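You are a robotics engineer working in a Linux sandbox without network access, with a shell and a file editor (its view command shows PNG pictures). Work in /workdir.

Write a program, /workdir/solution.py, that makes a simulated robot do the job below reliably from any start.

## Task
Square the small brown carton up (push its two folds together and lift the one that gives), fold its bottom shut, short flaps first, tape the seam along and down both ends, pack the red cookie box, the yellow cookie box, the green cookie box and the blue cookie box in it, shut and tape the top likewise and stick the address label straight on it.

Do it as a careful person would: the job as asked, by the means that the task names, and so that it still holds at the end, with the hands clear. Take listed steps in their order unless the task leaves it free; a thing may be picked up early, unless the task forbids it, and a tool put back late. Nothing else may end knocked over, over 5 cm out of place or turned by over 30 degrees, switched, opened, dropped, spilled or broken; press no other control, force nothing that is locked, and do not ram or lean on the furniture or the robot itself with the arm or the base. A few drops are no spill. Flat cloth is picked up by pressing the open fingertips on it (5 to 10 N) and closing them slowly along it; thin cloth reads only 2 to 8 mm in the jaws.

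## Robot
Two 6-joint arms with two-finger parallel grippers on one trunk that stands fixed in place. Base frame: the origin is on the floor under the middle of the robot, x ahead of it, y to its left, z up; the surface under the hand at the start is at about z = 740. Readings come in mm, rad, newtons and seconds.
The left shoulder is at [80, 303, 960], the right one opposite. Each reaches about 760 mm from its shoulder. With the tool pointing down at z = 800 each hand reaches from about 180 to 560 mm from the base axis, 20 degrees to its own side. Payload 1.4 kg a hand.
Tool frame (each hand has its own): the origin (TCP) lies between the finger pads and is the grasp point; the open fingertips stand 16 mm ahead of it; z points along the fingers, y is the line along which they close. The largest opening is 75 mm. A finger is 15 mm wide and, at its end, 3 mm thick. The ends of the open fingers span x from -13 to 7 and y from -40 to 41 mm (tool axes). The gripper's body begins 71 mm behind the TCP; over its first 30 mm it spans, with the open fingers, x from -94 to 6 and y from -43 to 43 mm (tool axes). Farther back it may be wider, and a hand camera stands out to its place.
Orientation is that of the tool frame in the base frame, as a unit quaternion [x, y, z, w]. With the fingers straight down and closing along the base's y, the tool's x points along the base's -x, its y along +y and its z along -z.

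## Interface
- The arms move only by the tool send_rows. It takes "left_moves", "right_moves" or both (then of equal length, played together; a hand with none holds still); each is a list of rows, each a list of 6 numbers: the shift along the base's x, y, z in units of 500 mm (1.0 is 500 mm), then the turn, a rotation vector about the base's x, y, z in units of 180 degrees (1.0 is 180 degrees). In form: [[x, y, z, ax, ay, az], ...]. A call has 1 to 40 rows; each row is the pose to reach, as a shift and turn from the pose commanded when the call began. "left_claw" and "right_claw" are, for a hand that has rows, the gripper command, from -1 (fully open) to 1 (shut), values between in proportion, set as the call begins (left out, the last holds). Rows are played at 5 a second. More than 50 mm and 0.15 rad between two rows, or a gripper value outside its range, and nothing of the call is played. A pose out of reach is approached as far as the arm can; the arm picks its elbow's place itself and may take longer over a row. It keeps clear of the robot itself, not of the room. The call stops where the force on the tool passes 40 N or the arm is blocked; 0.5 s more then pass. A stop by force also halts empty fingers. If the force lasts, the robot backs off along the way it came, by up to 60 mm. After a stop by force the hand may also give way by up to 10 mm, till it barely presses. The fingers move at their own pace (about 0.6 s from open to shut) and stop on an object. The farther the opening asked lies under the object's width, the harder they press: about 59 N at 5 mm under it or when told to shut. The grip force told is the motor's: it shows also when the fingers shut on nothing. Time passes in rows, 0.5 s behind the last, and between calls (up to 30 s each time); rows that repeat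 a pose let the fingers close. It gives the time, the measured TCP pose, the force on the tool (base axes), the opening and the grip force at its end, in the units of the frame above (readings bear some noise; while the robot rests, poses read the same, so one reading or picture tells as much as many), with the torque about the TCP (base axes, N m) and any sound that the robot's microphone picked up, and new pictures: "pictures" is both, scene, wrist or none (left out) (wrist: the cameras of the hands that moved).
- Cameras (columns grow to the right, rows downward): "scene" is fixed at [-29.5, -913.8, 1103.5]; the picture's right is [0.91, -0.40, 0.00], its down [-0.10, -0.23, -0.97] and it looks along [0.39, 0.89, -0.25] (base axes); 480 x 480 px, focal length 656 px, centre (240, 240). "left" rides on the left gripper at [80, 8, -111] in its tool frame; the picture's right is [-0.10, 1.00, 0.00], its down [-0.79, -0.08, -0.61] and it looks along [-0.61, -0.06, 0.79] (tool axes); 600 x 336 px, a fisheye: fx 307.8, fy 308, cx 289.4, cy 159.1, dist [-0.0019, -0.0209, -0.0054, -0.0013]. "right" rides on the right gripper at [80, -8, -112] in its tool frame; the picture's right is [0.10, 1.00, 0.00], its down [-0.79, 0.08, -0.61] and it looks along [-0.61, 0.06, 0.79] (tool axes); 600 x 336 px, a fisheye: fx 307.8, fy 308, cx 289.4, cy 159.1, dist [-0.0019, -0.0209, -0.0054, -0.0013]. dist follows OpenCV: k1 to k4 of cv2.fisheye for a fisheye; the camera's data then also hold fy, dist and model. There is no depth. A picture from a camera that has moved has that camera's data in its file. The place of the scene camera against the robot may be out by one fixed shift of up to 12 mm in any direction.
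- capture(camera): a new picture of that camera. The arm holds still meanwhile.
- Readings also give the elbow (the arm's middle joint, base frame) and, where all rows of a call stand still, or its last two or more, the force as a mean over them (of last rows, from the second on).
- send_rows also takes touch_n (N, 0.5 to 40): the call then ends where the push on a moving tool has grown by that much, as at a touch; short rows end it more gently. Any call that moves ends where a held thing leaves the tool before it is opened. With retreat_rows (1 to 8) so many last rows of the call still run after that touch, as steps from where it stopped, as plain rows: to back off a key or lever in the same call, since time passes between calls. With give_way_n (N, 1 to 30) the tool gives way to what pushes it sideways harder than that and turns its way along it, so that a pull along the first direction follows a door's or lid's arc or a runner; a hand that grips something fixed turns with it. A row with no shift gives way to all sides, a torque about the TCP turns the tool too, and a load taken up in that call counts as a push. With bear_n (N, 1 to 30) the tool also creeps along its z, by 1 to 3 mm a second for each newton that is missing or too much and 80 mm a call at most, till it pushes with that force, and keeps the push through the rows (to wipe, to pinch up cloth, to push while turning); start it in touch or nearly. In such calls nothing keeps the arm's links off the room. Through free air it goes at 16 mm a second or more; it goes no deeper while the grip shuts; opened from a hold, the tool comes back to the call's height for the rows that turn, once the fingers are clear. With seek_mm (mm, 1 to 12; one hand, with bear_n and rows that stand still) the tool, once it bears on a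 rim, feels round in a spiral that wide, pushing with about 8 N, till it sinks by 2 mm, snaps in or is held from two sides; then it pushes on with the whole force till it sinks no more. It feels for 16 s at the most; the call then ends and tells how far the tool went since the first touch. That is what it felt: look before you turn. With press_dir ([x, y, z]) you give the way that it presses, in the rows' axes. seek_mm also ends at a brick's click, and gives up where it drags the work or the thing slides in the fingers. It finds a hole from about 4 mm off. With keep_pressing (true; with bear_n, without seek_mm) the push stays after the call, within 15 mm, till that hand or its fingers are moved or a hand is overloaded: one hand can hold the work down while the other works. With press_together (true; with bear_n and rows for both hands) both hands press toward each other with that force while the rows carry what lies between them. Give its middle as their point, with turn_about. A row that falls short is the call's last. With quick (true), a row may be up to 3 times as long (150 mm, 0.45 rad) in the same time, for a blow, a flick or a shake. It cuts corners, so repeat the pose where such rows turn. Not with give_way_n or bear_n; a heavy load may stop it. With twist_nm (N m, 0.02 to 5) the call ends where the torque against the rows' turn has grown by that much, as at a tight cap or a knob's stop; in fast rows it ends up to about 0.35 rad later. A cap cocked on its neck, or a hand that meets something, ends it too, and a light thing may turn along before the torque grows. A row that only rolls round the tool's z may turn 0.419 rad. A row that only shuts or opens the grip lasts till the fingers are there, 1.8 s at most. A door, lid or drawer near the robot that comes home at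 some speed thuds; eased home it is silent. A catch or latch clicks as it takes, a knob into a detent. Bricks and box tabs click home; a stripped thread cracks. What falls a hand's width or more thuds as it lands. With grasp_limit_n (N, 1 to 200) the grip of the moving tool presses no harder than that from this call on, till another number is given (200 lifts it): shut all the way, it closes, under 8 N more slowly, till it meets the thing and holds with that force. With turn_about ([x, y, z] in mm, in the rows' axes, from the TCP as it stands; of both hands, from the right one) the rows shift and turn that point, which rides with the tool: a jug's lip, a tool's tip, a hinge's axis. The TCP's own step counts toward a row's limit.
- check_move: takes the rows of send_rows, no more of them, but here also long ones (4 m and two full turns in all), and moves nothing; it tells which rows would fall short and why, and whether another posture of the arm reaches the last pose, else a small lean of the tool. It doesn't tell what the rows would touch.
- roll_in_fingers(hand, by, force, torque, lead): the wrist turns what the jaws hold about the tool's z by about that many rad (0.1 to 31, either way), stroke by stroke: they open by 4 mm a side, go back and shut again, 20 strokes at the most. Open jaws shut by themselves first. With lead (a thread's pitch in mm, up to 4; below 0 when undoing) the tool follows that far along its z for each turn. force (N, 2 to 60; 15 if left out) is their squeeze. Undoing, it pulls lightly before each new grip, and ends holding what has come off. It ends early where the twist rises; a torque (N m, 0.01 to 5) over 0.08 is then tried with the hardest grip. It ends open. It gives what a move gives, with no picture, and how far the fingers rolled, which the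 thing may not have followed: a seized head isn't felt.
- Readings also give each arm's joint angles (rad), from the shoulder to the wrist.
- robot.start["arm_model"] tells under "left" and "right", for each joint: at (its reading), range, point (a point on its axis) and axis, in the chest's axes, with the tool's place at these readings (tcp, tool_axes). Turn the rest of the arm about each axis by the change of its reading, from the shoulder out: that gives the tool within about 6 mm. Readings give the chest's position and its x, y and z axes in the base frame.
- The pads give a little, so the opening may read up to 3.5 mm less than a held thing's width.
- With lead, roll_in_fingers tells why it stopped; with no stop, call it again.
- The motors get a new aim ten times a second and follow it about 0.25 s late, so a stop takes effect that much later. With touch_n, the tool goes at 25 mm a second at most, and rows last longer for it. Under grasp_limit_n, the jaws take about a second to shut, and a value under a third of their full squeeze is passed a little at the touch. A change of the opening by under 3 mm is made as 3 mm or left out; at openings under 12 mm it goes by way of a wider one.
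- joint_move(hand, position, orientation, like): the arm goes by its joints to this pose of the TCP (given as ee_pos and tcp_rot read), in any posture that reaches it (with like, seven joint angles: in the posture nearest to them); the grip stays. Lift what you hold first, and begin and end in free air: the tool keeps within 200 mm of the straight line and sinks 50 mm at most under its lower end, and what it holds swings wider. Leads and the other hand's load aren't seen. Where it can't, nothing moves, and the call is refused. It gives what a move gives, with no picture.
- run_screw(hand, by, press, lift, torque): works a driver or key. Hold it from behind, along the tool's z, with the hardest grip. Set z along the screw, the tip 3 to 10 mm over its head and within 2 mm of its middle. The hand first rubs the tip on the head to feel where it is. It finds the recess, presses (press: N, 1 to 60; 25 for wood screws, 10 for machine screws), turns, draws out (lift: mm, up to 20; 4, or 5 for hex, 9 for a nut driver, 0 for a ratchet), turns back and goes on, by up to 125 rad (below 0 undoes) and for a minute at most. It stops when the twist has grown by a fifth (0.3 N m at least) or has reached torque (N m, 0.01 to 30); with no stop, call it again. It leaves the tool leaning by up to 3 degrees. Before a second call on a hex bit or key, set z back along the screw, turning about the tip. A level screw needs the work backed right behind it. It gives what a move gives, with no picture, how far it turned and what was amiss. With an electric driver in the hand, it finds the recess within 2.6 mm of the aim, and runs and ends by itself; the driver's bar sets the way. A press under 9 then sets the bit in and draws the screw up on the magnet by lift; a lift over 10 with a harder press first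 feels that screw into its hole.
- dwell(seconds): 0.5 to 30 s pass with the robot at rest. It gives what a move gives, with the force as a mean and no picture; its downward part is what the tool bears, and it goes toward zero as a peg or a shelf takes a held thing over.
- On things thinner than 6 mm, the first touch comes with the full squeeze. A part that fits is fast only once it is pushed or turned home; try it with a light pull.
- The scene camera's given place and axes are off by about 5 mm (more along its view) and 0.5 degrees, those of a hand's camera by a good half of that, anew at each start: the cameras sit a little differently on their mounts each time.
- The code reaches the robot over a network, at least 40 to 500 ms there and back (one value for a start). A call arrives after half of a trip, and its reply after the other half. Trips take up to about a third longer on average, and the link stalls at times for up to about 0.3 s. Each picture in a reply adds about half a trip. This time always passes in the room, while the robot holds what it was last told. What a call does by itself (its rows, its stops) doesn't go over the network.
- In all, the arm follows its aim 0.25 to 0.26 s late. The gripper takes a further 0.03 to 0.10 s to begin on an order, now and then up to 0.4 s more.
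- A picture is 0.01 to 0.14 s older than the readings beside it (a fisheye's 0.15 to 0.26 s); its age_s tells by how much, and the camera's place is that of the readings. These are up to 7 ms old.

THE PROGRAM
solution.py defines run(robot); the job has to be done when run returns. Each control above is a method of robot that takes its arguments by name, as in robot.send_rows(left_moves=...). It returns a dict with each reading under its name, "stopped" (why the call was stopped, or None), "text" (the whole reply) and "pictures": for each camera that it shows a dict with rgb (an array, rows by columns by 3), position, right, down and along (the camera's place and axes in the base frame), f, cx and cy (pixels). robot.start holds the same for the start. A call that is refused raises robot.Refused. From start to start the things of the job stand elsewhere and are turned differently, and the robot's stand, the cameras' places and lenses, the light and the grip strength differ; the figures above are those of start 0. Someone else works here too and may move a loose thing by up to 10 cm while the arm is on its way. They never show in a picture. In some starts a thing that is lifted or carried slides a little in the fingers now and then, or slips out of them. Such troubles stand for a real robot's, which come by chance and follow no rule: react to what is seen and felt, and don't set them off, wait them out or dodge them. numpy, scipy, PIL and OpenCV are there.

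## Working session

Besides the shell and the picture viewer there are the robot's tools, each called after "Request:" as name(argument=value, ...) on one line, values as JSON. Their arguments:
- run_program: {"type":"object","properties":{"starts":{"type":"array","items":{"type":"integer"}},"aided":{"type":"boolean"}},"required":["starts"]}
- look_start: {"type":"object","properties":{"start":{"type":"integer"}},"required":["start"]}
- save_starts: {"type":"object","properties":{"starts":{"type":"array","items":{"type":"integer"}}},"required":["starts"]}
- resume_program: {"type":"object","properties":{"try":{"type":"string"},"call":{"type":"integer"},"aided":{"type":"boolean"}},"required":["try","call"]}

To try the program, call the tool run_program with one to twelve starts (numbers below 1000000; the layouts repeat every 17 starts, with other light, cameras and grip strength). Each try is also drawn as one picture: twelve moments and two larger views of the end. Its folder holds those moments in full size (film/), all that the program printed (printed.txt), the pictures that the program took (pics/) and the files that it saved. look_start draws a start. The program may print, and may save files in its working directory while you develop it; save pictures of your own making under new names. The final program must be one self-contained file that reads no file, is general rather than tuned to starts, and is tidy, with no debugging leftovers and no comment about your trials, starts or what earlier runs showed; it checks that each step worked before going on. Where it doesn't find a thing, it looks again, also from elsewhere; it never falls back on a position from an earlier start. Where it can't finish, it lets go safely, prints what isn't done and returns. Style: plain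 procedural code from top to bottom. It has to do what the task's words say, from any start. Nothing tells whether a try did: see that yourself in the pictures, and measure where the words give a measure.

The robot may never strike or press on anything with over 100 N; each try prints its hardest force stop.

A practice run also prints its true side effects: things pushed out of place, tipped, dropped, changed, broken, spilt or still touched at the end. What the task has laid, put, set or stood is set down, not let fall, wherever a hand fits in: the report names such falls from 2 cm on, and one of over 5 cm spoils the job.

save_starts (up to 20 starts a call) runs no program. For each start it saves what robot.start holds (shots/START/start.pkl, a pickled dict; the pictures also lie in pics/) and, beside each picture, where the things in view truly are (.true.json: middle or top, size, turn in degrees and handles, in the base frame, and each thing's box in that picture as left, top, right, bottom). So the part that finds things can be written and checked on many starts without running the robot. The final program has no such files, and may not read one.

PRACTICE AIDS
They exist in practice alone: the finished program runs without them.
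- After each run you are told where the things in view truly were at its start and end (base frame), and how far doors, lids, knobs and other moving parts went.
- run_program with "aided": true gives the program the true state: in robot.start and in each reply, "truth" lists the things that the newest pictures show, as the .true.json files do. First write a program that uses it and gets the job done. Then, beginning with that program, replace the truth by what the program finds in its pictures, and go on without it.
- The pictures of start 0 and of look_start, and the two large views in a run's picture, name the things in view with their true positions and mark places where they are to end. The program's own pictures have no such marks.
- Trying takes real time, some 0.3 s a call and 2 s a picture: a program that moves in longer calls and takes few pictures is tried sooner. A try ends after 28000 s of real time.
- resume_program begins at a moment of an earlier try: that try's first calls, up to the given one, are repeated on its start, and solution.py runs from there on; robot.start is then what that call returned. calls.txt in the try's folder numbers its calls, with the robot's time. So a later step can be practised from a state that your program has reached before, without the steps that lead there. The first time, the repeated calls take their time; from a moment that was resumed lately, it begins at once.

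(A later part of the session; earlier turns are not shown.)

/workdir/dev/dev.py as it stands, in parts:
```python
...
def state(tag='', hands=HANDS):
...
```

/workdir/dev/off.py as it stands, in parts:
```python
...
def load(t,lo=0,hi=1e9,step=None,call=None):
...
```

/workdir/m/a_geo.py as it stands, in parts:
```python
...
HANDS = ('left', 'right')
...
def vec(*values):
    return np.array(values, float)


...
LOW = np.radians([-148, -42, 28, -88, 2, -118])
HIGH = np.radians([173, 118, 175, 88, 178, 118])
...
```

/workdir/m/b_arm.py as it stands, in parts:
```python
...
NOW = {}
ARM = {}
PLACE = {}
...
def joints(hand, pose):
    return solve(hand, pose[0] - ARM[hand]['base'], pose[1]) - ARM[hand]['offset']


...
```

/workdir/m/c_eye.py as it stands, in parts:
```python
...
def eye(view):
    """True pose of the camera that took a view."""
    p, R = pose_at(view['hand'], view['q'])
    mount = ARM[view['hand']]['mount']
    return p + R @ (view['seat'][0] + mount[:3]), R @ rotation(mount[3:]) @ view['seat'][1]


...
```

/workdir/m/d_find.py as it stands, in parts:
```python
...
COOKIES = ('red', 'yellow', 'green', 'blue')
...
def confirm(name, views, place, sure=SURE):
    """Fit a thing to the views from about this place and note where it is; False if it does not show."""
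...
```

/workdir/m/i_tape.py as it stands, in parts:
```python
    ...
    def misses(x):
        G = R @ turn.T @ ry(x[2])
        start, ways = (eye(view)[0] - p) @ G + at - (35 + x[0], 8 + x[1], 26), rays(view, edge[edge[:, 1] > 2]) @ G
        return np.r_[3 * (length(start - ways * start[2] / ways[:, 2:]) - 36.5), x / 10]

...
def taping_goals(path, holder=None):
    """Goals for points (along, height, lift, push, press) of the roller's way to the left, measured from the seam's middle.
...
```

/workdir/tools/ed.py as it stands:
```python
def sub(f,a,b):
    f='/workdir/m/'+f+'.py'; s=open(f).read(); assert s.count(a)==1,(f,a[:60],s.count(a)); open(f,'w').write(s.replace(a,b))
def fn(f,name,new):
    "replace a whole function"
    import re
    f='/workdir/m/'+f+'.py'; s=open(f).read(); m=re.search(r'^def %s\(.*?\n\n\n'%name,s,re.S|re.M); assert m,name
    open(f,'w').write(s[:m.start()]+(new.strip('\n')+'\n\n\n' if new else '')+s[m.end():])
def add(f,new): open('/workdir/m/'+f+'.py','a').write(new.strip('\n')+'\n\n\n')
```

```bash
cd /workdir; for s in 34 37 38; do echo "== $s"; tools/s 135_start$s; done; echo; grep -v ' seat ' runs/135_start34/log.txt | tail -12 | cut -c1-200; echo; grep -v ' seat ' runs/135_start37/log.txt | tail -32 | cut -c1-200; echo;  tail -32 runs/135_start38/log.txt | cut -c1-200
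```

```text
== 34
#0 =0; #64 =1; #86 =2; #109 =3; #112 ! stopped in row 4 (right hand): the held thing left the tool; the commanded pose is now the measured one; #117 =4; #180 =5; #199 =6; #235 low slack right -0.11 [67. 77. 28. -26. 153. -68.]; #260 =7; #264 =8; #277 =9; #337 =10; #406 =11; #416 =12; #447 REACH right [421.1 234.1 960.3] [69.2 85.4 21.8 -18.7 158.6 -58.8]; #447 FAIL a pose lies out of the right arm's reach ['tape_seam', 'roll_tape', 'end_tape', 'roll', 'move', 'make_rows'];

== 37
#0 =0; #64 =1; #97 =2; #120 =3; #123 ! stopped in row 7 (right hand): the held thing left the tool; the commanded pose is now the measured one; #128 =4; #191 =5; #210 =6; #273 =7; #277 =8; #290 =9; #312 weak red [219.7 68.7 180. ] 0.07; #314 weak red [351.7 200.7 140. ] 0.10; #316 weak red [187.7 -51.3 50. ] 0.04; #326 weak red [432. -26. 20.] 0.11; #326 weak red [432. -26. 20.] 0.11; #328 weak red [364. -182. 155.] 0.06; #328 FAIL the red was not found ['pack', 'put_in', 'sight'];

== 38
#0 =0; #64 =1; #78 weak green [648.9 219. 95. ] 0.39; #86 weak green [628.1 248. 55. ] 0.28; #88 weak green [608.1 212. 0. ] 0.27; #121 =2; #144 =3; #147 ! stopped in row 7 (right hand): the held thing left the tool; the commanded pose is now the measured one; #152 =4; #214 =5; #233 =6; #234 low slack right -0.01 [46. -4. 161. -88. 135. -30.]; #296 =7; #300 =8; #313 =9; #329 ! stopped in row 11 (left hand): the held thing left the tool; the commanded pose is now the measured one; #377 weak green [616.6 215.2 85. ] 0.30; #387 =10; #455 =11; #465 =12; #520 =13; #521 ! stopped in row 11 (right hand): the held thing left the tool; the commanded pose is now the measured one heard: thud; #527 FAIL the tape gun could not be put back ['return_gun'];


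#436 (-90, 9, 56, 0, 0) rol [-87 1 11] true [-87 2 13] e58 t91 c [406 -16] -93
#437 !  heard: rip
#438 !  heard: rip
#439 (-52, 11.5, 56, 0, 7.5) rol [-60 2 8] true [-59 3 11] e55 t90 c [406 -16] -93
#442 !  heard: rip, rip
#443 (-10, 11.5, 50, 0, 7.5) rol [-9 1 8] true [-9 2 10] e50 t90 c [406 -16] -93
#444 !  heard: rip, rip
#445 (40, 11.5, 45, 0, 7.5) rol [42 0 9] true [43 0 10] e45 t90 c [406 -16] -93
#446 !  heard: rip, rip
#447 (88, 11.5, 40, 0, 7.5) rol [90 1 9] true [89 1 11] e39 t90 c [406 -16] -93
#447 REACH right [421.1 234.1 960.3] [69.2 85.4 21.8 -18.7 158.6 -58.8]
#447 FAIL a pose lies out of the right arm's reach ['tape_seam', 'roll_tape', 'end_tape', 'roll', 'move', 'make_rows']

#263 !  heard: snap
#264 (114.5, -54, 51, -4, 0) rol [113 9 -57] true [121 12 -55] e50 t91 c [412 -20] -93 Ft-3
#266 (130, -54, 42, 0, 0) rol [131 10 -48] true [137 12 -47] e44 t91 c [412 -20] -93 Ft-3
#270 (-130, 55, 60, 0, 0) rol [-125 6 58] true [-122 10 63] e61 t92 c [412 -22] -93
#272 carton [410.6 -20.6 -92. -0.1] 0.72 miss [-1.9 0.9 0.5]
#272 tape 0.87 0.44
#273 == 7 laying the tape gun aside t 515 cpu 35
#277 gun down [288.3 -366.4 83.2] [290. -370. 769.] y82.0 t0
#277 == 8 turning the carton over t 529 cpu 36
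#279 carton [411.4 -17.9 -93. -2.9] 0.84 miss [-1.1 3.6 -0.4]
#283 squeezed l d[-4 -2 0] F[0 7 1] w0 r d[-4 1 -1] F[1 -8 -1] w0 mid [412 -18 866] y-93 t90 th87 Bb90 Fb90 Lb90 Rb90
#284 lifted l d[-4 -3 -3] F[1 7 -2] w0 r d[1 1 -2] F[0 -5 -2] w0 mid [428 -2 920] y-89 t92 th87 Bb90 Fb90 Lb90 Rb90
#286 rolled l d[-6 -4 -3] F[0 8 0] w0 r d[-3 1 -4] F[0 -7 0] w0 mid [416 0 883] y-87 t80 th87 Bb90 Fb90 Lb90 Rb90
#287 down l d[-4 -4 -2] F[-1 6 1] w0 r d[2 2 2] F[1 -7 1] w0 mid [425 0 794] y-87 t89 th87 Bb90 Fb90 Lb90 Rb90
#290 == 9 packing the cookie boxes t 572 cpu 37
#293 carton [425.1 3.1 -87. 0.7] 0.91 miss [0.1 3.6 0.2]
#296 holds l d[0 0 3] F[0 1 -1] w0 r d[0 3 17] F[-1 -1 5] w2 t89 th87 Ft3
#297 [-4. -0.3 0.3] l d[0 0 4] F[0 1 -2] w0 r d[4 0 5] F[1 0 0] w2 t90 th87
#300 carton [387.7 112.7 -125.5 -0.6] 0.63 miss [22.7 61.2 12.5]
#302 red [321.1 367.6 99.4] 0.74 miss [-0.9 -0.4 0.4]
#305 took red (0, -8, 0) 51.8 [321. 369. 809.] y-80.0 t0
#307 red [402. 162. 789.] y114.0 t89
#307 in l d[-5 -11 6] F[-2 -4 6] w52 r d[5 0 6] F[0 1 0] w2 t90 th87 Lt-5
#310 red [399. 163. 789.] y57.0 t90 0.00
#310 out l d[0 0 -1] F[2 0 0] w61 r d[3 1 6] F[-2 0 1] w2 mid [369 87 792] y-125 t90 th87 Lt-5
#312 weak red [219.7 68.7 180. ] 0.07
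#314 weak red [351.7 200.7 140. ] 0.10
#316 weak red [187.7 -51.3 50. ] 0.04
#326 weak red [432. -26. 20.] 0.11
#326 weak red [432. -26. 20.] 0.11
#328 weak red [364. -182. 155.] 0.06
#328 FAIL the red was not found ['pack', 'put_in', 'sight']

#496 (88, 11.5, 40, 0, 7.5) rol [89 -1 6] true [91 2 10] e40 t90 c [403 -18] -88
#498 seat [0.5 0.1 -2.2] 0.19 [-1. 0.8 0.1]
#498 (118, -16, 37, 0, 0) rol [121 -2 -13] true [123 1 -10] e38 t91 c [403 -18] -88
#498 plans [(15, 0), (11, 2), (10, 0), (10, -2), (10, -2)]
#500 seat [1.4 -0.7 -2.3] 0.25 [-0.1 -0. 0.1]
#500 (118, -16, 30, 0, 0) rol [120 -2 -13] true [124 1 -13] e32 t91 c [403 -18] -88
#502 ? every row is in reach
#504 !  heard: rip
#505 seat [1.7 -1. -3. ] 0.24 [0.2 -0.3 -0.6]
#505 (114.5, -16, 30, -4, 0) rol [110 0 -18] true [116 6 -17] e30 t91 c [403 -18] -88
#506 !  heard: rip
#507 seat [1.5 -1.3 -3.1] 0.25 [0. -0.7 -0.7]
#507 (114.5, -35, 29, -4, 0) rol [109 0 -30] true [117 5 -30] e30 t91 c [403 -18] -88
#509 seat [1.5 -1.1 -3.3] 0.22 [0.1 -0.4 -1. ]
#509 (114.5, -54, 28, -4, 0) rol [109 -1 -53] true [116 4 -52] e29 t91 c [403 -18] -88
#510 !  heard: snap, rip
#511 seat [0.7 -1. -3.4] 0.33 [-0.8 -0.3 -1. ]
#511 (114.5, -54, 40, -4, 0) rol [109 0 -63] true [116 6 -60] e39 t91 c [403 -18] -88
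#513 seat [0.9 -1.3 -3.4] 0.27 [-0.5 -0.6 -1. ]
#513 (130, -54, 42, 0, 0) rol [130 -1 -49] true [134 3 -46] e43 t91 c [403 -18] -88
#516 !  heard: snap
#517 seat [1.4 -1. -3. ] 0.40 [-0.1 -0.3 -0.6]
#517 (-130, 55, 60, 0, 0) rol [-127 0 54] true [-122 4 58] e62 t91 c [404 -20] -88
#519 carton [403.7 -22.1 -87.7 0.2] 0.98 miss [-0.8 -2.6 0.3]
#519 tape 0.72 0.40
#520 == 13 putting the tape gun back t 1141 cpu 49
#521 ! stopped in row 11 (right hand): the held thing left the tool; the commanded pose is now the measured one heard: thud
#521 gun lost [622. -313. 771.] y88.0 t5
#524 gun [623.1 -309.5 83.2] 0.59 miss [-7.9 -2.5 -9.8]
#524 gun down [355.5 -344.5 56.3] [631. -307. 769.] y93.0 t0
#527 gun [628.8 -304.9 93.5] 0.92 miss [-2.2 2.1 0.5]
#527 FAIL the tape gun could not be put back ['return_gun']
```

```bash
cd /workdir && cat m/j_pack.py m/h_flaps.py
```

```text
# ---------------------------------------------------------------- turning the carton over and packing it

# Fingertips along, across and above the carton's middle, and the hand's roll, on the way down to a near or far corner.
WAYS_IN = {NEAR: ((28, 0, 219, 14), (42, -11, 140, 2), (50, -18, 90, 0), (52, -21, 60, 0), (53, -22, 32, 0)),
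           FAR: ((28, 8, 219, 14), (42, 24, 140, 15), (50, 35, 90, 17), (52, 40, 62, 17), (53, 41, 42, 17))}
TURNING_PLACE = vec(425, 0, -90)
PACKING_PLACE = vec(362, 88, -124)


def squeezing(place, height, turn, half, force=0):
    """Both hands' shut fingers nearly level against the end walls, rolled by turn."""
    poses = {}
    for hand in HANDS:
        inward = heading(place[2]) * SIDE[hand]
        z = unit(inward + .22 * heading(place[2] + 90) - .19 * Z)
        point = spot(place, up=height) - inward * half
        R = rotation(-SIDE[hand] * z * np.radians(turn)) @ axes(z, -Z)
        poses[hand] = pushing(hand, tip(point, R), (point, force * inward))
    return poses


def turn_over():
    """Squeeze the carton between both hands, roll it over in the air and stand it on its taped bottom."""
    place, end = sight_carton('right'), TURNING_PLACE
    for hand, pose in squeezing(place, 105, 105, 135).items():
        travel(hand, pose, jaw=0)
    move(squeezing(place, 105, 105, 108), step=6, hold=1)
    move(squeezing(place, 105, 105, 105, 8), step=1, hold=3)
    state('squeezed')  #D
    move(squeezing(end, 163, 105, 105, 8), step=12, hold=1)
    state('lifted')  #D
    if length(behind(where('left'), -16)[0] - behind(where('right'), -16)[0]) < 190:
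        raise RuntimeError('the carton slid from between the hands')
    move(*[squeezing(end, 163, turn, 105, 8) for turn in range(75, -76, -30)], step=12, turn=5, hold=1)
    state('rolled')  #D
    move(squeezing(end, 70, -75, 105, 8), step=8, hold=2)
    state('down')  #D
    move(squeezing(end, 70, -75, 108), squeezing(end, 88, -75, 124), step=4)
    CARTON.update(rim=101, folds=[0, 0, 0, 0])
    set_carton(end)
    for hand in HANDS:
        make_way(hand)


def packing_poses(end, row):
    """The way down into the corner between two walls; the camera passes over the flap at that end."""
    place = felt_place('right')
    return [tip(spot(place, along if end == RIGHT else -along, across, up), rz(place[2]) @ rx(roll) @ ori(180 - end, PACK_PITCH))
            for along, across, up, roll in WAYS_IN[row]]


def put_in(name, end, row):
    """Take a cookie box, lower it into a corner of the carton and let go; False if it got lost on the way."""
    if not take_cookie('left', name, next(packing_grips(name, PLACE[name], 4)), packing_poses(end, row)[0]):
        return False
    poses = packing_poses(end, row)
    with suppress(Slipped):
        go('left', *poses[1:], step=14, turn=4, hold=2)
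    log(name, truth(name)); state('in')  #D
    grip('left', 61)
    drop_load('left')
    go('left', *[pose for pose in poses[:0:-1] if pose[0][2] > aim('left')[0][2]], poses[0], step=14, turn=4, hold=1)
    PLACE[name], score = locate([look('left')], [(name, 44, 1, 0, 0, 10, 24)], spot(PLACE['carton']), 72, range(0, 180, 20))
    log(name, truth(name), score); state('out')  #D
    if score < .5:
        sight(name)
    return name not in SOLID


def pack():
    """Draw the carton to where the left hand reaches both its ends, and put the cookie boxes in."""
    corners = [(LEFT, NEAR), (LEFT, FAR), (RIGHT, NEAR), (RIGHT, FAR)]
    for _ in range(20):
        name = max((name for name in COOKIES if name in SOLID), key=lambda name: packable(name, PLACE[name], 4))
        if not ARM['right']['holds']:
            make_way('left')
            sight_carton('right')
            hold_flap('right', FAR, 50)
            drag_carton('right', PACKING_PLACE)
            sight_carton('left')
        elif not packable(name, PLACE[name], 4):
            rearrange(name, lambda place, margin: packable(name, place, 4 + margin / 4))
        elif put_in(name, *corners[0]):
            del corners[0]
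            if not corners:
                return
    raise RuntimeError(f'the {name} cookie box could not be packed')


# ---------------------------------------------------------------- folding the flaps

# Where along its hinge a flap is pinched, at what slant and at what radius.
PINCHES = {LEFT: (20, 35, 54), FAR: (-95, 72, 57)}


def set_carton(place=None, **folds):
    """Note where the carton stands now and how far the named flaps are folded."""
    for k, name in enumerate(('right', 'far', 'left', 'near')):
        CARTON['folds'][k] = folds.get(name, CARTON['folds'][k])

    def shape(place):
        return standing_carton(place, CARTON['folds'], *place[3:])

    top = CARTON['rim'] + 75 * (min(CARTON['folds']) < 45)
    pattern = [('brown', z, weight, *patch) for s in (1, -1)
               for z, weight, out, width in ((8, 1, 0, 6), (top / 2, 1, 0, 6), (top - 8, 1, 0, 6), (0, -1, 18, 20), (top, -1, 18, 20))
               for patch in (((100 + out) * s, 0, width, 140), (0, (75 + out) * s, 190, width))]
    KINDS['carton'] = dict(pattern=pattern, top=top, colour='brown', shape=shape, rest=blocks(), bulk=shape,
                           spread=(10, 10, 6, 3), searches=(32, 18, 10, 7), least=.12)
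    put('carton', PLACE['carton'] if place is None else place)


def sight_carton(hand):
    return sight('carton', PLACE['carton'][2] + np.arange(-48, 49, 4), [hand])


def felt_place(hand):
    """Where the carton stands, by how far the hand that holds it has given way."""
    (p, R), (aimed_p, aimed_R) = where(hand), aim(hand)
    turn = np.degrees(rotvec(R @ aimed_R.T)[2])
    return vec(*(p + rz(turn) @ (spot(PLACE['carton']) - aimed_p))[:2], PLACE['carton'][2] + turn)


def holding(hand, side, place, fold=0):
    along, slant, radius = PINCHES[side]
    return pinch(hand, hinge_of(place, side, along), place[2] + side, fold, slant, radius)


def hold_flap(hand, side, width):
    """Pinch an upright flap."""
    pose = holding(hand, side, PLACE['carton'])
    travel(hand, above(behind(pose, 25), 35), jaw=width)
    go(hand, pose, step=15, hold=1)
    if not .4 < grip(hand, 0) < 10:
        raise RuntimeError('the fingers missed a flap')
    state('holds')  #D


def drag_carton(hand, goal):
    """Slide the carton to a place by the flap that this hand holds, leading the hand by what it lags."""
    place, (p, R) = PLACE['carton'], where(hand)
    seat = (p - spot(place)) @ rz(place[2])
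    upright = rz(-felt_place(hand)[2]) @ aim(hand)[1]

    def pose(at):
        return spot(at, *seat), rz(at[2]) @ upright

    lead = np.zeros(3)
    for _ in range(4):
        go(hand, above(pose(goal + lead), 4), step=15, turn=4, hold=2)
        set_carton(goal + lead)
        lag = goal - felt_place(hand)
        state(lag)  #D
        if length(lag * (1, 1, 3)) < 5:
            break
        lead = np.clip(lead + lag, (-25, -25, -8), (25, 25, 8))
    set_carton(goal - lag)
    go(hand, pose(goal - lag), hold=1)


def leave_flap(hand):
    grip(hand, 14)
    go(hand, above(behind(aim(hand), 55), 5), step=20)


def fold_flap(hand, side, along, yaw, pitch, roll, torque, beyond=()):
    """Push a flap flat with the pad of the outer finger while the other hand holds the carton.

    With angles beyond, the flap is bent on into the carton and let go, so that it stays down.
    """
    holder = OTHER[hand]

    def poses(fold, radius, push=0, off=0, width=75):
        place = felt_place(holder)
        point = flap_point(hinge_of(place, side, along), place[2] + side, fold, radius, 3 + off)
        steep = np.interp(fold, (90, 150), (1, .55))
        R = ori(place[2] + yaw, pitch * steep, roll * steep)
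        force = rz(place[2] + side) @ ry(8 - fold) @ X * -push / radius
        # The far flap leans out of the left one's way, and swings back while the near one passes the fingers on it.
        far = -7 if side == LEFT else np.interp(fold, (28, 46, 66, 84), (58, 49, 49, 57))
        hold = aim(holder) if side == RIGHT else holding(holder, FAR, PLACE['carton'], far)
        return {hand: pushing(hand, tip(point + np.sign(roll) * width / 2 * R[:, 1], R), (point, force)),
                holder: pushing(holder, hold, (point, force * (-1, -1, 0)), (hold[0], -2.5 * Z))}

    def felt_finger():
        place, (p, R) = felt_place(holder), where(hand)
        out, _, up = (p + R @ vec(0, -37.5 * np.sign(roll), 16) - hinge_of(place, side)) @ rz(place[2] + side)
        log('   r', np.hypot(out, up), place)  #D
        return yaw_of((up - 2.5, -out - 3)), np.hypot(out, up)

    travel(hand, above(poses(0, 48, off=22)[hand], 50), jaw=75)
    move(poses(0, 48, off=12), step=20, hold=1)
    fold, least = 10, torque
    for tries in range(14):
        move(poses(fold, np.interp(fold, (10, 50, 90), (50, 55, 48)), torque), step=6, hold=1)
        felt, radius = felt_finger()
        state((fold, round(felt), round(torque)))  #D
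        if radius < 27:
            move(poses(0, 30, off=15), poses(0, 52, off=12), step=12, hold=1)
            fold = 10
        elif felt > 85 - 2 * (tries - 5) * (fold == 90 and tries > 5):
            break
        else:
            torque, fold = np.clip(torque + 4 * (fold - felt), least, 500), round(np.clip(felt + 19, 20, 90))
    else:
        raise RuntimeError('a flap did not fold')
    if beyond:
        for width in (45, 15):
            move(poses(92, 48, 190, width=width), jaws={hand: width}, step=8, hold=1)
        move(*[poses(fold, 46, 210, width=15) for fold in beyond], step=8, hold=12)
        state('over')  #D
        move(*[poses(fold, 48, width=15) for fold in (125, 105, 85)], step=15)
        go(hand, above(aim(hand), 90))
        state('left it')  #D


def lid_pose(place, along, press, roll, width, pitch):
    """The left fingers on the two long flaps; with a roll, the one on the far flap is higher."""
    R = ori(place[2], pitch, roll)
    point = spot(place, along, -28, CARTON['rim'] + 4) + R[:, 1] * width / 2
    return leaning('left', tip(point, R), press)


def fold_shut():
    """Fold the short flaps and then the long ones, which the left hand keeps down."""
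    sight_carton('left')
    hold_flap('left', LEFT, 60)
    leave_flap('right')
    goal, beyond = ((412, -18, -90), (110, 130, 150)) if CARTON['rim'] > 150 else ((415, -15, -86), (110, 133))
    for _ in range(2):
        make_way('right')
        drag_carton('left', vec(*goal))
        if length((sight_carton('right') - goal) * (1, .5, 4)) < 12:
            break
    state('dragged')  #D
    fold_flap('right', RIGHT, -22, 90, 15, 25, 190, beyond)
    set_carton(right=75)
    hold_flap('right', FAR, 40)
    leave_flap('left')
    fold_flap('left', LEFT, 22, 90, 15, -25, 190, beyond)
    set_carton(left=75)
    place = felt_place('right')
    press = leaning('left', tip(spot(place, 0, -25, CARTON['rim'] - 2), ori(place[2] + 90, 28)), 2)
    travel('left', above(press, 60), jaw=75)
    go('left', press, step=12, hold=1)
    state('pressed')  #D
    for fold in (25, 58):
        pose = holding('right', FAR, PLACE['carton'], fold)
        go('right', pushing('right', pose, (pose[0], -2 * Z)), step=10, hold=1)
        state(fold)  #D
    set_carton(right=88, left=88, far=58)
    go('left', above(press, 85))
    fold_flap('left', NEAR, -45, 0, 24, 35, 290)
    place = felt_place('right')
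    leave_flap('right')
    state('right off')  #D
    for along, press, roll, width, pitch in ((-50, 10, 12, 70, 26), (-58, 13, 5, 62, 32), (-66, 14, 0, 56, 39)):
        go('left', lid_pose(place, along, press, roll, width, pitch), jaw=width, step=6, turn=4, hold=1)
        state(roll)  #D
    set_carton(place, right=90, far=90, left=90, near=90)
    views = look_from('right', spot(place, 30, 0, CARTON['rim']), vec(-50, -170, 190))
    if length(where('left')[0] - aim('left')[0]) > 22 or not views or not confirm('carton', views, place, .6):
        raise RuntimeError('the flaps do not lie flat')
```

```bash
cd /workdir && awk -F'[# ]' '$2>=337 && $2<=420' runs/135_start34/log.txt | grep -v -E ' seat | r [0-9]' | sed -E 's/ t90//; s/ w[0-9]+//g' | cut -c1-150; for t in 134_start{22,27,28,29,32,33} 135_start{34,35,37,38,40,42}; do echo $t $(grep -E '\(88, 11.5' runs/$t/log.txt | sed -E 's/.* c //'); done
```

```text
#337 blue [382. 15. 767.] y-127.0 t1 0.94
#337 out l d[-1 0 -1] F[0 0 -1] r d[6 -1 4] F[-2 -2 -1] mid [375 82 792] y-127 th87
#337 == 10 folding the top shut t 702 cpu 38
#339 carton [378.6 83.4 -126.5 1.2] 0.86 miss [3.6 0.9 0.3]
#342 holds l d[-1 0 -1] F[0 -1 1] r d[6 -1 4] F[-1 0 1] mid [376 83 792] y-127 th87
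#346 [1.9 -5. 0.5] l d[-1 5 -3] F[-2 1 0] r d[-2 0 1] F[0 0 -2] th87
#347 [-0.2 -1. -0.3] l d[-2 6 -2] F[-2 2 -2] r d[-2 0 1] F[-1 1 -1] t89 th87
#350 carton [406.3 -12.3 -89.3 1.5] 0.80 miss [47.3 -57.3 48.9]
#352 [3.2 -1.9 0.6] l d[-2 2 -3] F[-1 2 -2] r d[-1 0 -7] F[0 1 0] t89 th87
#355 carton [411.1 -12.7 -86.9 1.4] 0.80 miss [52.1 -57.2 51.6]
#355 dragged l d[0 1 1] F[1 -1 0] r d[5 -1 5] F[0 0 0] th87
#358 (10, 9, 190) l d[-2 -3 0] F[-2 4 2] r d[-2 1 -3] F[-2 -6 0] mid [412 -15 792] y-87 th87 Rt15
#359 (28, 16, 193) l d[-2 -2 0] F[0 4 1] r d[-1 -6 -4] F[-1 -6 2] mid [412 -14 792] y-87 th87 Rt22
#360 (35, 29, 241) l d[-2 -2 0] F[-2 4 2] r d[-1 -4 -6] F[-1 -6 1] mid [412 -14 792] y-87 th87 Rt34
#361 (48, 44, 264) l d[-2 -2 0] F[-1 2 3] r d[-1 -6 -7] F[0 -4 2] mid [412 -14 792] y-87 th87 Rt49
#362 (63, 62, 279) l d[-2 -2 -1] F[-2 3 2] r d[-2 -6 -6] F[1 -3 4] mid [412 -14 792] y-87 th87 Rt67
#363 (81, 85, 283) l d[-1 0 0] F[-2 1 4] r d[-1 -7 -5] F[1 -2 5] mid [412 -14 791] y-87 th87 Rt88
#364 (90, 104, 269) l d[-1 1 -1] F[0 0 5] r d[-3 -8 -10] F[0 -1 3] mid [412 -14 791] y-87 th87 Rt104
#367 over l d[-1 3 -1] F[0 -3 5] r d[-4 -3 -6] F[-1 2 2] mid [412 -14 791] y-87 th87 Rt134
#369 left it l d[-2 1 -1] F[-1 1 2] r d[1 -1 -3] F[-1 1 -1] mid [411 -14 791] y-87 th87 Rt92
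#372 holds l d[-2 1 -1] F[0 1 1] r d[0 -1 -2] F[1 0 0] mid [411 -14 791] y-87 th87 Rt91
#377 (10, 10, 190) l d[0 -2 -1] F[-2 4 0] r d[1 -1 1] F[-1 -4 2] mid [414 -14 792] y-86 th87 Ft-7 Lt13 Rt90
#378 (29, 18, 192) l d[-2 5 -2] F[-1 4 1] r d[1 -1 1] F[-1 -4 4] mid [414 -14 791] y-86 th87 Ft-8 Lt20 Rt90
#379 (37, 31, 234) l d[-1 5 -4] F[-2 6 0] r d[0 0 1] F[1 -6 5] mid [414 -14 791] y-86 th87 Ft-8 Lt31 Rt90
#380 (50, 45, 260) l d[0 5 -4] F[-1 4 2] r d[1 -1 1] F[0 -5 4] mid [414 -14 791] y-86 th87 Ft-8 Lt46 Rt90
#381 (64, 63, 281) l d[-1 3 -4] F[0 2 4] r d[1 -1 1] F[-1 -2 2] mid [414 -14 791] y-86 th87 Ft-7 Lt64 Rt90
#382 (82, 86, 285) l d[0 2 -4] F[1 1 5] r d[1 -1 0] F[0 -1 3] mid [414 -14 791] y-86 th87 Ft-7 Lt87 Rt90
#385 over l d[-2 1 -4] F[-2 -2 3] r d[2 -4 -1] F[-1 0 4] th87 Ft-7 Lt134 Rt76
#387 left it l d[0 0 -2] F[0 0 -1] r d[0 -1 0] F[-3 -2 2] mid [414 -12 791] y-86 th87 Ft-7 Lt76 Rt76
#389 pressed l d[-2 1 -2] F[-2 1 4] r d[1 -1 1] F[-2 -1 3] mid [414 -12 791] y-86 th87 Ft-7 Lt94 Rt94
#390 25 l d[-4 0 -3] F[0 0 2] r d[2 -2 -3] F[3 -2 2] mid [412 -14 791] y-88 th87 Ft24 Lt95 Rt95
#391 58 l d[-4 0 -3] F[0 0 1] r d[3 -2 -2] F[0 0 2] mid [412 -14 791] y-88 th87 Ft57 Lt95 Rt95
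#395 (10, 15, 290) l d[3 5 1] F[-6 1 1] r d[-3 -1 -6] F[7 -1 2] mid [412 -14 791] y-90 th88 Bt14 Ft58 Lt89 Rt86
#396 (34, 26, 290) l d[-1 5 1] F[-6 2 4] r d[-1 -2 -5] F[2 -2 2] mid [412 -14 791] y-90 th88 Bt26 Ft54 Lt89 Rt87
#397 (45, 44, 322) l d[0 5 -2] F[-5 2 4] r d[-1 -1 -5] F[3 0 1] mid [412 -14 791] y-90 th88 Bt44 Ft50 Lt88 Rt88
#398 (63, 61, 327) l d[0 6 -1] F[-2 -1 5] r d[0 -2 -4] F[3 -1 2] mid [412 -14 791] y-90 th88 Bt62 Ft48 Lt88 Rt89
#399 (80, 85, 336) l d[-1 5 -5] F[-1 -1 5] r d[0 -3 -4] F[1 1 3] mid [411 -14 791] y-89 th88 Bt87 Ft54 Lt89 Rt90
#401 right off l d[-2 5 -6] F[-1 0 6] r d[2 -1 -1] F[0 0 0] mid [406 -16 791] y-94 th88 Bt88 Ft48 Lt90 Rt90
#402 12 l d[2 2 0] F[-2 1 10] r d[3 -1 -1] F[0 0 -1] mid [406 -16 791] y-94 th88 Bt90 Ft68 Lt90 Rt90
#403 5 l d[5 -2 -1] F[0 -1 11] r d[3 -1 -1] F[1 -1 0] mid [406 -16 791] y-93 th88 Bt90 Ft80 Lt90 Rt90
#404 0 l d[6 -8 -1] F[1 -4 13] r d[3 -1 -1] F[1 0 -1] mid [406 -16 791] y-93 th88 Bt90 Ft88 Lt90 Rt90
#406 carton [406.7 -12.7 -93.2 1.5] 0.91 miss [0.7 2.8 0.2]
#406 == 11 taking the tape gun again t 829 cpu 40
#408 gun [300.8 -239.3 143.9] 0.97 miss [-2.2 -2.3 -0.1]
#410 gun [301.4 -238.6 143.3] 0.96 miss [-1.6 -1.6 -0.7]
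#414 lifted rol [-105 182 -18] true [-347 179 -41] e11 t0 c [406 -16] -93
#416 == 12 taping the top t 851 cpu 41
#418 (-145, -54, 78, 0, 0) rol [-141 -4 -52] true [-140 -2 -48] e79 t91 c [406 -16] -93
#420 (-130, -54, 78, 0, 0) rol [-124 -3 -51] true [-126 -2 -47] e79 t91 c [406 -16] -93
134_start22 [404 -18] -91 [407 -12] -90
134_start27 [404 -16] -91 [409 -12] -88
134_start28 [407 -18] -92 [414 -16] -87
134_start29 [406 -24] -93 [409 -16] -87
134_start32 [407 -16] -94 [408 -16] -91
134_start33 [396 -16] -94 [410 -20] -88
135_start34 [409 -18] -97 [406 -16] -93
135_start35 [404 -16] -95 [412 -20] -88
135_start37 [404 -20] -93
135_start38 [399 -15] -95 [403 -18] -88
135_start40 [406 -18] -94 [408 -16] -89
135_start42 [415 -18] -95 [410 -16] -87
```

```bash
cd /workdir && cat m/c_eye.py; cp runs/135_start37/fit300_*.jpg /tmp/f.jpg; python3 -c "
import cv2; cv2.imwrite('/workdir/view/a.png',cv2.resize(cv2.imread('/tmp/f.jpg'),None,fx=1.6,fy=1.6))"
```

```text
# ---------------------------------------------------------------- seeing

# Hue, half its range and least saturation, in the plane of log(red / green) and log(green / blue).
TINTS = {'brown': (62, 35, .2), 'red': (0, 32, .33), 'yellow': (85, 16, .48), 'green': (135, 37, .24),
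         'blue': (225, 40, .22)}


def ramp(x):
    return np.clip(.5 + x, 0, 1).astype(np.float32)


def project(view, points):
    """Pixels of points given in the camera's axes; far outside the picture for those it cannot see."""
    r = np.hypot(points[..., 0], points[..., 1]) + 1e-9
    angle = np.arctan2(r, points[..., 2])
    bent = np.where(angle < 1.3, angle * np.polyval(np.r_[view['dist'][::-1], 1], angle ** 2), 9) / r
    return points[..., :2] * bent[..., None] * (view['f'], view['fy']) + (view['cx'] - .5, view['cy'] - .5)


def eye(view):
    """True pose of the camera that took a view."""
    p, R = pose_at(view['hand'], view['q'])
    mount = ARM[view['hand']]['mount']
    return p + R @ (view['seat'][0] + mount[:3]), R @ rotation(mount[3:]) @ view['seat'][1]


def pixels(view, points):
    p, R = eye(view)
    return project(view, (points - p) @ R)


def rays(view, at):
    """Directions in which these pixels look."""
    flat = (at + .5 - (view['cx'], view['cy'])) / (view['f'], view['fy'])
    flat = cv2.fisheye.undistortPoints(flat[None], np.eye(3), vec(*view['dist']))[0]
    return np.c_[flat, np.ones(len(flat))] @ eye(view)[1].T


def sample(plane, at):
    return map_coordinates(plane, [at[..., 1], at[..., 0]], order=1)


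def develop(hand, picture):
    """A view: the picture as hue, saturation and light, with a mask of where the robot does not hide the scene."""
    q = read_joints(hand)
    p, R = frames(hand, q)[-1]
    seat = (picture['position'] - p) @ R, R.T @ axes(vec(*picture['along']), vec(*picture['right']))
    view = dict(picture, hand=hand, q=q, seat=seat)
    rgb = cv2.GaussianBlur(picture['rgb'].astype(np.float32), (0, 0), .7)
    hidden = (cv2.blur(rgb.max(2), (5, 5)) < 14).astype(np.uint8)
    plate = np.array([(x, y, z) for x in (-75, 7) for y in (-43, 43) for z in (-70, -88)])
    for corners in (finger_points(opening(hand), 1), finger_points(opening(hand), -1), plate):
        lines = np.linspace(corners[:, None], corners[None], 5).reshape(-1, 3)
        at = project(view, (lines - seat[0]) @ seat[1])
        cv2.fillConvexPoly(hidden, cv2.convexHull(at.astype(np.int32)), 1)
    p, R = eye(view)
    for ball in np.concatenate(body(OTHER[hand], read_joints(OTHER[hand])) + (carried(where(hand), ARM[hand]['load']),)):
        centre = (ball[:3] - p) @ R
        cv2.circle(hidden, project(view, centre).astype(int).tolist(), int(view['f'] * (ball[3] + 6) / length(centre)), 1, -1)
    view['open'] = 1 - cv2.dilate(hidden, np.ones((15, 15), np.uint8)).astype(np.float32)
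    tint = -np.diff(np.log(rgb + 4), axis=2)
    dull = (length(tint) < .35) & (view['open'] > 0)
    light = np.log(rgb.mean(2) + 4)
    cast, level = (.7 * np.median(tint[dull], 0), np.percentile(light[dull], 60)) if dull.sum() > 3000 else (0, 4.8)
    return dict(view, hue=yaw_of((tint - cast).T).T, saturation=length(tint - cast), light=light - level)


def colour_share(view, colour):
    """How much each pixel has this colour, from 0 to 1."""
    if colour == 'grey':
        return ramp((.22 - view['saturation']) / .2)
    if colour == 'pale':
        return ramp((view['light'] + .2) / .5)
    middle, width, least = TINTS[colour]
    return ramp((width - np.abs(wrap(view['hue'] - middle))) / 6) * ramp((view['saturation'] - least) / .2)


def look(hand):
    NOW['view'] = develop(hand, ask('capture', camera=hand)['pictures'][hand])
    return NOW['view']


def viewpoints(hand, target, wish, spread, room=30):
    """Joint angles, well clear of everything, that put the camera near the point wish with the target in sight."""
    dice = np.random.default_rng(0)
    found = []
    for at in wish + dice.normal(0, spread, (500, 3)) * dice.uniform(.2, 1, (500, 1)):
        ray = ry(-dice.uniform(18, 27)) @ rx(dice.uniform(-18, 18))
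        R = axes(target - at, dice.normal(size=3)) @ ray.T
        q = joints(hand, (at - R @ vec(80, 0, -112), R))
        if np.minimum(q - LOW, HIGH - q).min() > .1:
            found.append(np.r_[q, length(at - wish)])
    found = np.array(found).reshape(-1, 7)
    found = found[clearance(hand, found[:, :6], 75) > room]
    return found[:, :6], found[:, 6]


def look_from(hand, target, offset, spread=60):
    """Views of the target from about this offset: one, or none if the arm cannot get there."""
    qs, miss = viewpoints(hand, target, target + offset, spread)
    cost = miss + 25 * length(qs - read_joints(hand))
    for q in qs[np.argsort(cost)[:3]]:
        if route(hand, joints(hand, aim(hand)), q, 75, 12):
            travel(hand, pose_at(hand, q), jaw=None if ARM[hand]['holds'] else 75, hold=1)
            return [look(hand)]
    return []


def first_hit(origin, points, boxes):
    """For the rays from origin through the points: the first box met (-1 for none), and how far along (1 = the point)."""
    reach = np.full((len(boxes) + 1, len(points)), 1e9)
    for k, (centre, R, half) in enumerate(boxes):
        start, step = (origin - centre) @ R, (points - origin) @ R + 1e-9
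        a, b = (-half - start) / step, (half - start) / step
        near, far = np.minimum(a, b).max(1), np.maximum(a, b).min(1)
        reach[k + 1] = np.where((near < far) & (near > 0), near, np.inf)
    return reach.argmin(0) - 1, reach.min(0)


def edge_marks(boxes):
    """Points every 7 mm along the edges of boxes: box number, place in the box and the edge's axis."""
    marks = []
    for k, (_, _, half) in enumerate(boxes):
        for axis in np.flatnonzero(half > 8):
            for s in np.linspace(-1, 1, int(half[axis] / 3.5) + 2)[1:-1]:
                marks += [(k, *np.roll((s, a, b), axis), axis) for a in (-1, 1) for b in (-1, 1)]
    return np.array(marks)


def mark_points(boxes, marks):
    centre, R, half = (np.array(part)[marks[:, 0].astype(int)] for part in zip(*boxes))
    along = R[np.arange(len(R)), :, marks[:, 4].astype(int)]
    return centre + np.einsum('nij,nj->ni', R, marks[:, 1:4] * half), along


def find_outline(view, colour, boxes, others, marks, search):
    """Pair the marks on the boxes' outline with the nearby edge of that colour in the view.

    Gives the marks that found an edge, its pixels, its normals, and how many marks were in sight.
    """
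    p, _ = eye(view)
    points, along = mark_points(boxes, marks)
    aside = unit(np.cross(along, points - p)) * .4
    hits = [first_hit(p, points + s * aside, boxes + others)[0] for s in (1, -1)]
    plus, minus = [(hit >= 0) & (hit < len(boxes)) for hit in hits]
    at = pixels(view, points)
    keep = (plus != minus) & (sample(view['open'], at) > .99)
    marks, points, along, aside, at = (v[keep] for v in (marks, points, along, aside * np.where(plus, -1, 1)[:, None], at))
    normal = unit(pixels(view, points + along) - at) @ [[0, 1], [-1, 0]]
    normal *= np.sign(((pixels(view, points + aside) - at) * normal).sum(1))[:, None]
    steps = np.arange(-search - 3, search + 3.1, .5)
    line = at[:, None] + normal[:, None] * steps[:, None]
    share, seen = sample(colour_share(view, colour), line), sample(view['open'], line) > .99
    drop = (share[:, :-12] + share[:, 3:-9] - share[:, 9:-3] - share[:, 12:]) / 2 * seen[:, :-12] * seen[:, 12:]
    steps = steps[6:-6]
    best = (drop * (1 - .3 * np.abs(steps) / search)).argmax(1)
    peak = drop[np.arange(len(drop)), best]
    weight = np.maximum(drop - .6 * peak[:, None], 0) * (np.abs(steps - steps[best, None]) < 3) + 1e-9
    edge = at + normal * (weight @ steps / weight.sum(1))[:, None]
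    good = peak > .5
    return marks[good], edge[good], normal[good], len(good)


def fit(views, colour, shape, start, spread, cover, searches=(22, 12, 6, 4)):
    """Fit the numbers x of shape(x), a list of boxes, to the outline of a colour in the views.

    cover(x) lists the boxes that may hide them. Gives x and the share of the outline in sight
    that was found where it should be.
    """
    x = start = vec(*start)
    marks = edge_marks(shape(x))
    for search in searches:
        boxes = shape(x)
        found = [find_outline(view, colour, boxes, cover(x), marks, search) for view in views]

        def misses(x):
            boxes = shape(x)
            return np.concatenate([((pixels(view, mark_points(boxes, m)[0]) - edge) * normal).sum(1)
                                   for view, (m, edge, normal, _) in zip(views, found)])

        def cost(x):
            miss = misses(x)
            return np.r_[miss / (1 + (6 * miss / search) ** 2) ** .35, 4 * (x - start) / spread]

        x = least_squares(cost, x, x_scale=spread, max_nfev=6).x
    show_fit(views, shape(x), found)  #D
    return x, (np.abs(misses(x)) < search / 2).sum() / max(sum(f[3] for f in found), 20)


def locate(views, pattern, centre, radius, yaws):
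    """Best place for a pattern, and its score from -1 to 1.

    Each part of the pattern is (colour, height, weight, along, across, length, width): a patch that has
    the colour or, with a negative weight, lacks it.
    """
    cell = 4
    half = int(max(np.hypot(abs(u) + a / 2, abs(n) + b / 2) for *_, u, n, a, b in pattern) / cell) + 2
    steps = np.arange(-radius // cell - half, radius // cell + half + 1) * cell
    grid = np.stack(np.meshgrid(centre[0] + steps, centre[1] + steps, [TABLE], indexing='ij'), -1)[:, :, 0]
    sums = {part[:2]: 0 for part in pattern}
    for view in views:
        ray = eye(view)[0] - grid
        nearness = (300 ** 2 * ray[..., 2] / length(ray) ** 3).astype(np.float32) ** 2
        at = {height: pixels(view, grid + Z * height).astype(np.float32) for height in {part[1] for part in pattern}}
        for colour, height in sums:
            share, seen = (cv2.remap(plane, at[height], None, cv2.INTER_LINEAR) for plane in (colour_share(view, colour), view['open']))
            sums[colour, height] += np.array([(2 * share - 1) * seen, seen]) * nearness
    votes = {key: total / (weight + .003) for key, (total, weight) in sums.items()}
    best = (None, -2)
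    for yaw in yaws:
        kernels = {key: np.zeros((2 * half + 1,) * 2, np.float32) for key in votes}
        for colour, height, weight, u, n, a, b in pattern:
            patch = np.stack(np.mgrid[u - a / 2 + 1:u + a / 2:2, n - b / 2 + 1:n + b / 2:2], -1).reshape(-1, 2)
            index = np.round(patch @ rz(yaw)[:2, :2].T / cell).astype(int) + half
            np.add.at(kernels[colour, height], tuple(index.T), weight / len(patch))
        score = sum(cv2.matchTemplate(votes[key], kernels[key], cv2.TM_CCORR) for key in votes)
        i, j = np.unravel_index(score.argmax(), score.shape)
        if score[i, j] > best[1]:
            best = vec(*grid[i + half, j + half, :2], yaw), score[i, j]
    return best[0], best[1] / sum(abs(part[2]) for part in pattern)
```

View /workdir/view/a.png

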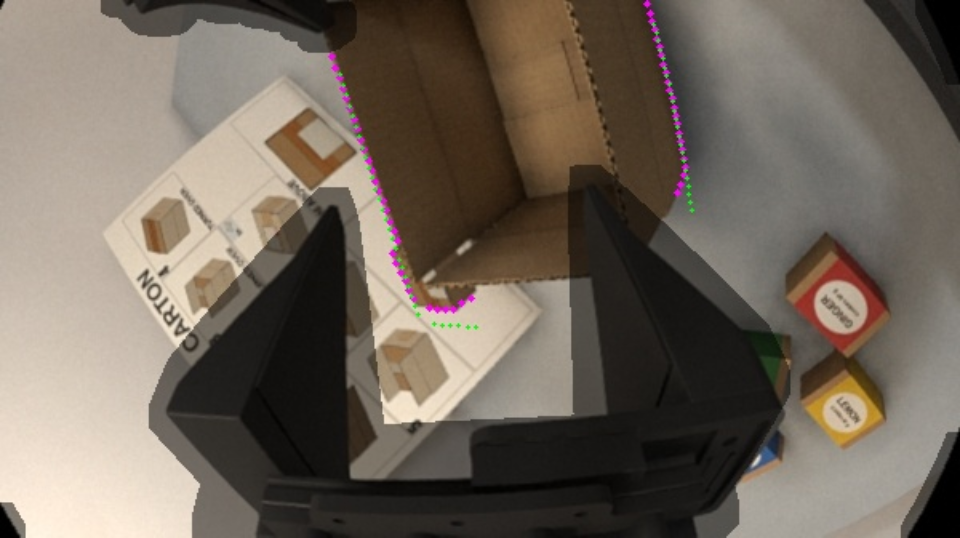

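```bash
cd /workdir && cat > /tmp/a.py <<'EOF'
exec(open('/workdir/dev/off.py').read())
print(np.degrees(LOW),np.degrees(HIGH))
for st in (6,12):
  load('135_start34',0,0,step=st); print(PLACE['carton'],np.degrees(ARM['right']['offset']),ARM['right']['base'])
  for h in HANDS: ARM[h]['offset']*=0; ARM[h]['base']*=0
  d=-60 if st==6 else -54
  parts=dict(start=[(-145,d,78,0,0),(-114.5,d,78,4,0)],top=[(88,11.5,40,0,7)],edge=[(99,11.5,40,0,1.5),(110,8,40,0,.5),(118,-3,39,0,0),(118,-16,37,0,0)],edge34=[(99,11.5,35,0,1.5),(110,8,34,0,.5),(118,-3,33,0,0),(118,-16,32,0,0)],edge46=[(99,11.5,46,0,1.5),(110,8,46,0,.5),(118,-3,45,0,0),(118,-16,43,0,0)],down=[(118,-16,30,0,0),(114.5,-54,28,-4,0)],cut=[(114.5,-54,56,-4,0)],away=[(130,-54,42,0,0),(135,45,55,0,0)])
  print(list(parts))
  for x,y,yaw in ((408,-16,-97),(408,-16,-93),(408,-16,-89),(408,-16,-85),(408,-16,-81),(396,-16,-89),(420,-16,-89),(408,-28,-89),(408,-4,-89)):
    PLACE['carton']=vec(x,y,yaw); o=[]
    for k,p in parts.items():
        q=np.array([joints('right',g['right']) for g in taping_goals(p)]); m=np.degrees(np.minimum(q-LOW,HIGH-q)).min(0); o.append('J%d:%3.0f'%(m.argmin()+1,m.min()))
    print(x,y,yaw,*o)
EOF
tools/o
```

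```text
[-148.  -42.   28.  -88.    2. -118.] [173. 118. 175.  88. 178. 118.]
[411.2 -16.2 -96.5] [ 0.1 -0.2  0.2 -5.3  0.6 -0.5] [-21.5   0.1   4.5]
['start', 'top', 'edge', 'edge34', 'edge46', 'down', 'cut', 'away']
408 -16 -97 J4:  3 J5: 23 J3: 11 J3: -2 J3: 22 J3:-14 J5: 22 J3: 14
408 -16 -93 J4:  7 J5: 26 J3: 24 J3: 17 J5: 25 J3: 14 J5: 25 J5: 24
408 -16 -89 J4:  9 J5: 28 J5: 27 J5: 27 J5: 27 J3: 27 J4: 24 J5: 27
408 -16 -85 J4: 11 J5: 31 J5: 30 J5: 30 J5: 30 J5: 30 J4: 24 J5: 29
408 -16 -81 J4: 13 J5: 34 J5: 33 J5: 33 J5: 33 J5: 33 J4: 23 J4: 31
396 -16 -89 J4:  9 J5: 27 J5: 26 J5: 26 J5: 26 J5: 26 J4: 23 J5: 26
420 -16 -89 J4: 10 J5: 30 J5: 29 J3: 27 J5: 29 J3: 24 J4: 26 J5: 28
408 -28 -89 J4: 10 J5: 29 J5: 28 J5: 28 J5: 28 J5: 28 J4: 23 J5: 27
408 -4 -89 J4:  9 J5: 28 J5: 27 J3: 21 J5: 27 J3: 19 J4: 26 J5: 26
[406.7 -12.7 -93.2] [ 0.1 -0.2  0.2 -5.3  0.6 -0.5] [-21.5   0.1   4.5]
['start', 'top', 'edge', 'edge34', 'edge46', 'down', 'cut', 'away']
408 -16 -97 J4:  5 J5: 16 J3:-14 J3:-14 J3: 14 J3:-14 J5: 16 J3: -5
408 -16 -93 J4:  6 J5: 18 J3: 14 J3: -1 J5: 18 J3:-14 J5: 18 J3: 16
408 -16 -89 J4:  7 J5: 21 J5: 20 J3: 18 J5: 20 J3: 12 J5: 21 J5: 20
408 -16 -85 J4:  8 J5: 24 J5: 23 J5: 22 J5: 23 J5: 22 J5: 24 J5: 22
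408 -16 -81 J4:  9 J5: 27 J5: 25 J5: 25 J5: 26 J5: 25 J5: 27 J5: 25
396 -16 -89 J4:  7 J5: 20 J5: 19 J5: 19 J5: 19 J3: 15 J5: 20 J5: 19
420 -16 -89 J4:  8 J5: 22 J5: 21 J3: 15 J5: 21 J3:  8 J5: 22 J5: 21
408 -28 -89 J4:  7 J5: 22 J5: 20 J5: 20 J5: 21 J5: 20 J5: 22 J5: 20
408 -4 -89 J4:  7 J5: 21 J3: 19 J3:  8 J5: 20 J3: -5 J5: 21 J5: 19
```

```bash
cd /workdir && cat > /tmp/e.py <<'EOF'
exec(open('tools/ed.py').read())
sub('c_eye', '''    return x, (np.abs(misses(x)) < search / 2).sum() / max(sum(f[3] for f in found), 20)
''', '''    met = np.abs(misses(x)) < search / 2
    slopes = np.array([misses(x + step) - misses(x) for step in np.eye(len(x))[:2]])[:, met]
    NOW['firmness'] = np.linalg.eigvalsh(slopes @ slopes.T)[0]
    return x, met.sum() / max(sum(f[3] for f in found), 20)
''')
EOF
python3 /tmp/e.py; cat > /tmp/b.py <<'EOF'
exec(open('/workdir/dev/off.py').read())
import re as RE
_l=log
for t in ['135_start37','135_start34','135_start35','135_start38','135_start40','135_start42','134_start22','134_start27','134_start28','134_start29']:
    L=[(int(m[1]),m[2]) for m in RE.finditer(r'^#(\d+) (carton|gun|flat|label|red|green|blue|yellow) \[.*\] [01]\.\d\d miss',open(f'/workdir/runs/{t}/log.txt').read(),RE.M)]
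    o={}
    log=lambda *a:0
    saved,raw,st=pickle.load(open(f'/workdir/runs/{t}/state.pkl','rb'))
    _p=pickle.load; pickle.load=lambda f:(saved,raw,st)
    for n,name in L:
        if n<66: continue
        v=load(t,n,n,call=n-1)
        if not v: continue
        before=PLACE[name]
        after=pickle.loads(zlib.decompress(saved[-1-n]))['PLACE'][name]
        confirm(name,v,after)
        o.setdefault('cookie' if name in COOKIES else name,[]).append(('%d:'%n if name=='carton' else '')+'%.0f'%NOW['firmness'])
    pickle.load=_p
    print(t,*['%s %s |'%(k,' '.join(v)) for k,v in o.items()])
EOF
python3 /tmp/b.py
```

```text
135_start37 cookie 22 14 22 23 13 | flat 23 21 20 | carton 130:33 140:41 191:30 272:27 279:23 293:22 300:13 | gun 8 9 11 25 |
135_start34 cookie 14 21 22 21 16 19 20 21 | flat 24 20 19 | carton 119:33 129:41 180:31 259:31 266:24 280:25 287:17 339:10 350:20 355:18 406:29 | gun 11 5 21 25 23 31 |
135_start35 cookie 0 10 24 15 22 23 14 14 15 15 | flat 23 18 15 | carton 136:53 146:40 197:29 278:31 285:27 299:24 307:19 349:14 359:19 365:20 416:22 480:26 511:27 525:14 | gun 15 5 17 28 20 27 21 5 11 | label 37 22 |
135_start38 cookie 0 7 10 0 9 7 0 13 14 8 22 23 22 23 23 19 11 15 | flat 16 22 21 21 | carton 154:54 164:42 214:34 295:32 302:27 316:25 323:18 389:14 400:24 406:22 455:21 519:24 | gun 12 4 23 23 23 23 7 22 |
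135_start40 cookie 0 5 22 23 23 22 21 22 23 23 | flat 21 18 17 17 19 | carton 140:37 150:28 202:29 284:35 291:32 305:24 312:16 364:13 375:22 381:22 433:26 497:25 528:27 542:15 | gun 13 4 16 29 20 34 21 4 7 | label 31 23 |
135_start42 flat 21 24 8 7 18 14 | carton 132:34 142:28 195:28 276:36 283:34 297:24 304:19 360:13 371:23 377:22 431:19 495:26 526:26 540:14 | gun 8 4 16 31 20 30 24 4 9 | cookie 13 20 2 10 12 9 14 21 | label 36 24 |
134_start22 cookie 18 20 23 21 23 14 22 22 22 | flat 13 23 24 | carton 119:52 129:32 179:28 260:30 267:34 282:25 289:18 343:15 354:22 404:21 468:26 498:26 512:13 | gun 12 8 12 32 19 34 26 5 9 | label 36 31 |
134_start27 cookie 14 22 14 22 13 | flat 20 24 20 | carton 117:52 127:38 178:25 259:18 266:26 280:25 287:18 329:14 340:20 346:20 397:18 461:20 491:23 505:14 | gun 8 9 11 27 17 25 16 9 8 | label 37 26 |
134_start28 cookie 19 22 14 22 22 23 21 21 23 22 | flat 19 19 17 16 | carton 138:55 148:41 199:29 281:30 288:31 303:24 311:18 365:14 376:20 382:21 433:23 501:26 531:27 545:15 | gun 16 9 19 30 26 31 20 5 9 | label 43 29 |
134_start29 cookie 20 21 22 14 22 15 | flat 8 17 21 20 | carton 126:43 136:40 187:32 269:40 276:32 290:24 297:15 339:13 350:23 356:21 407:21 471:25 501:25 515:12 | gun 9 4 20 30 25 28 14 5 12 | label 44 26 |
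```

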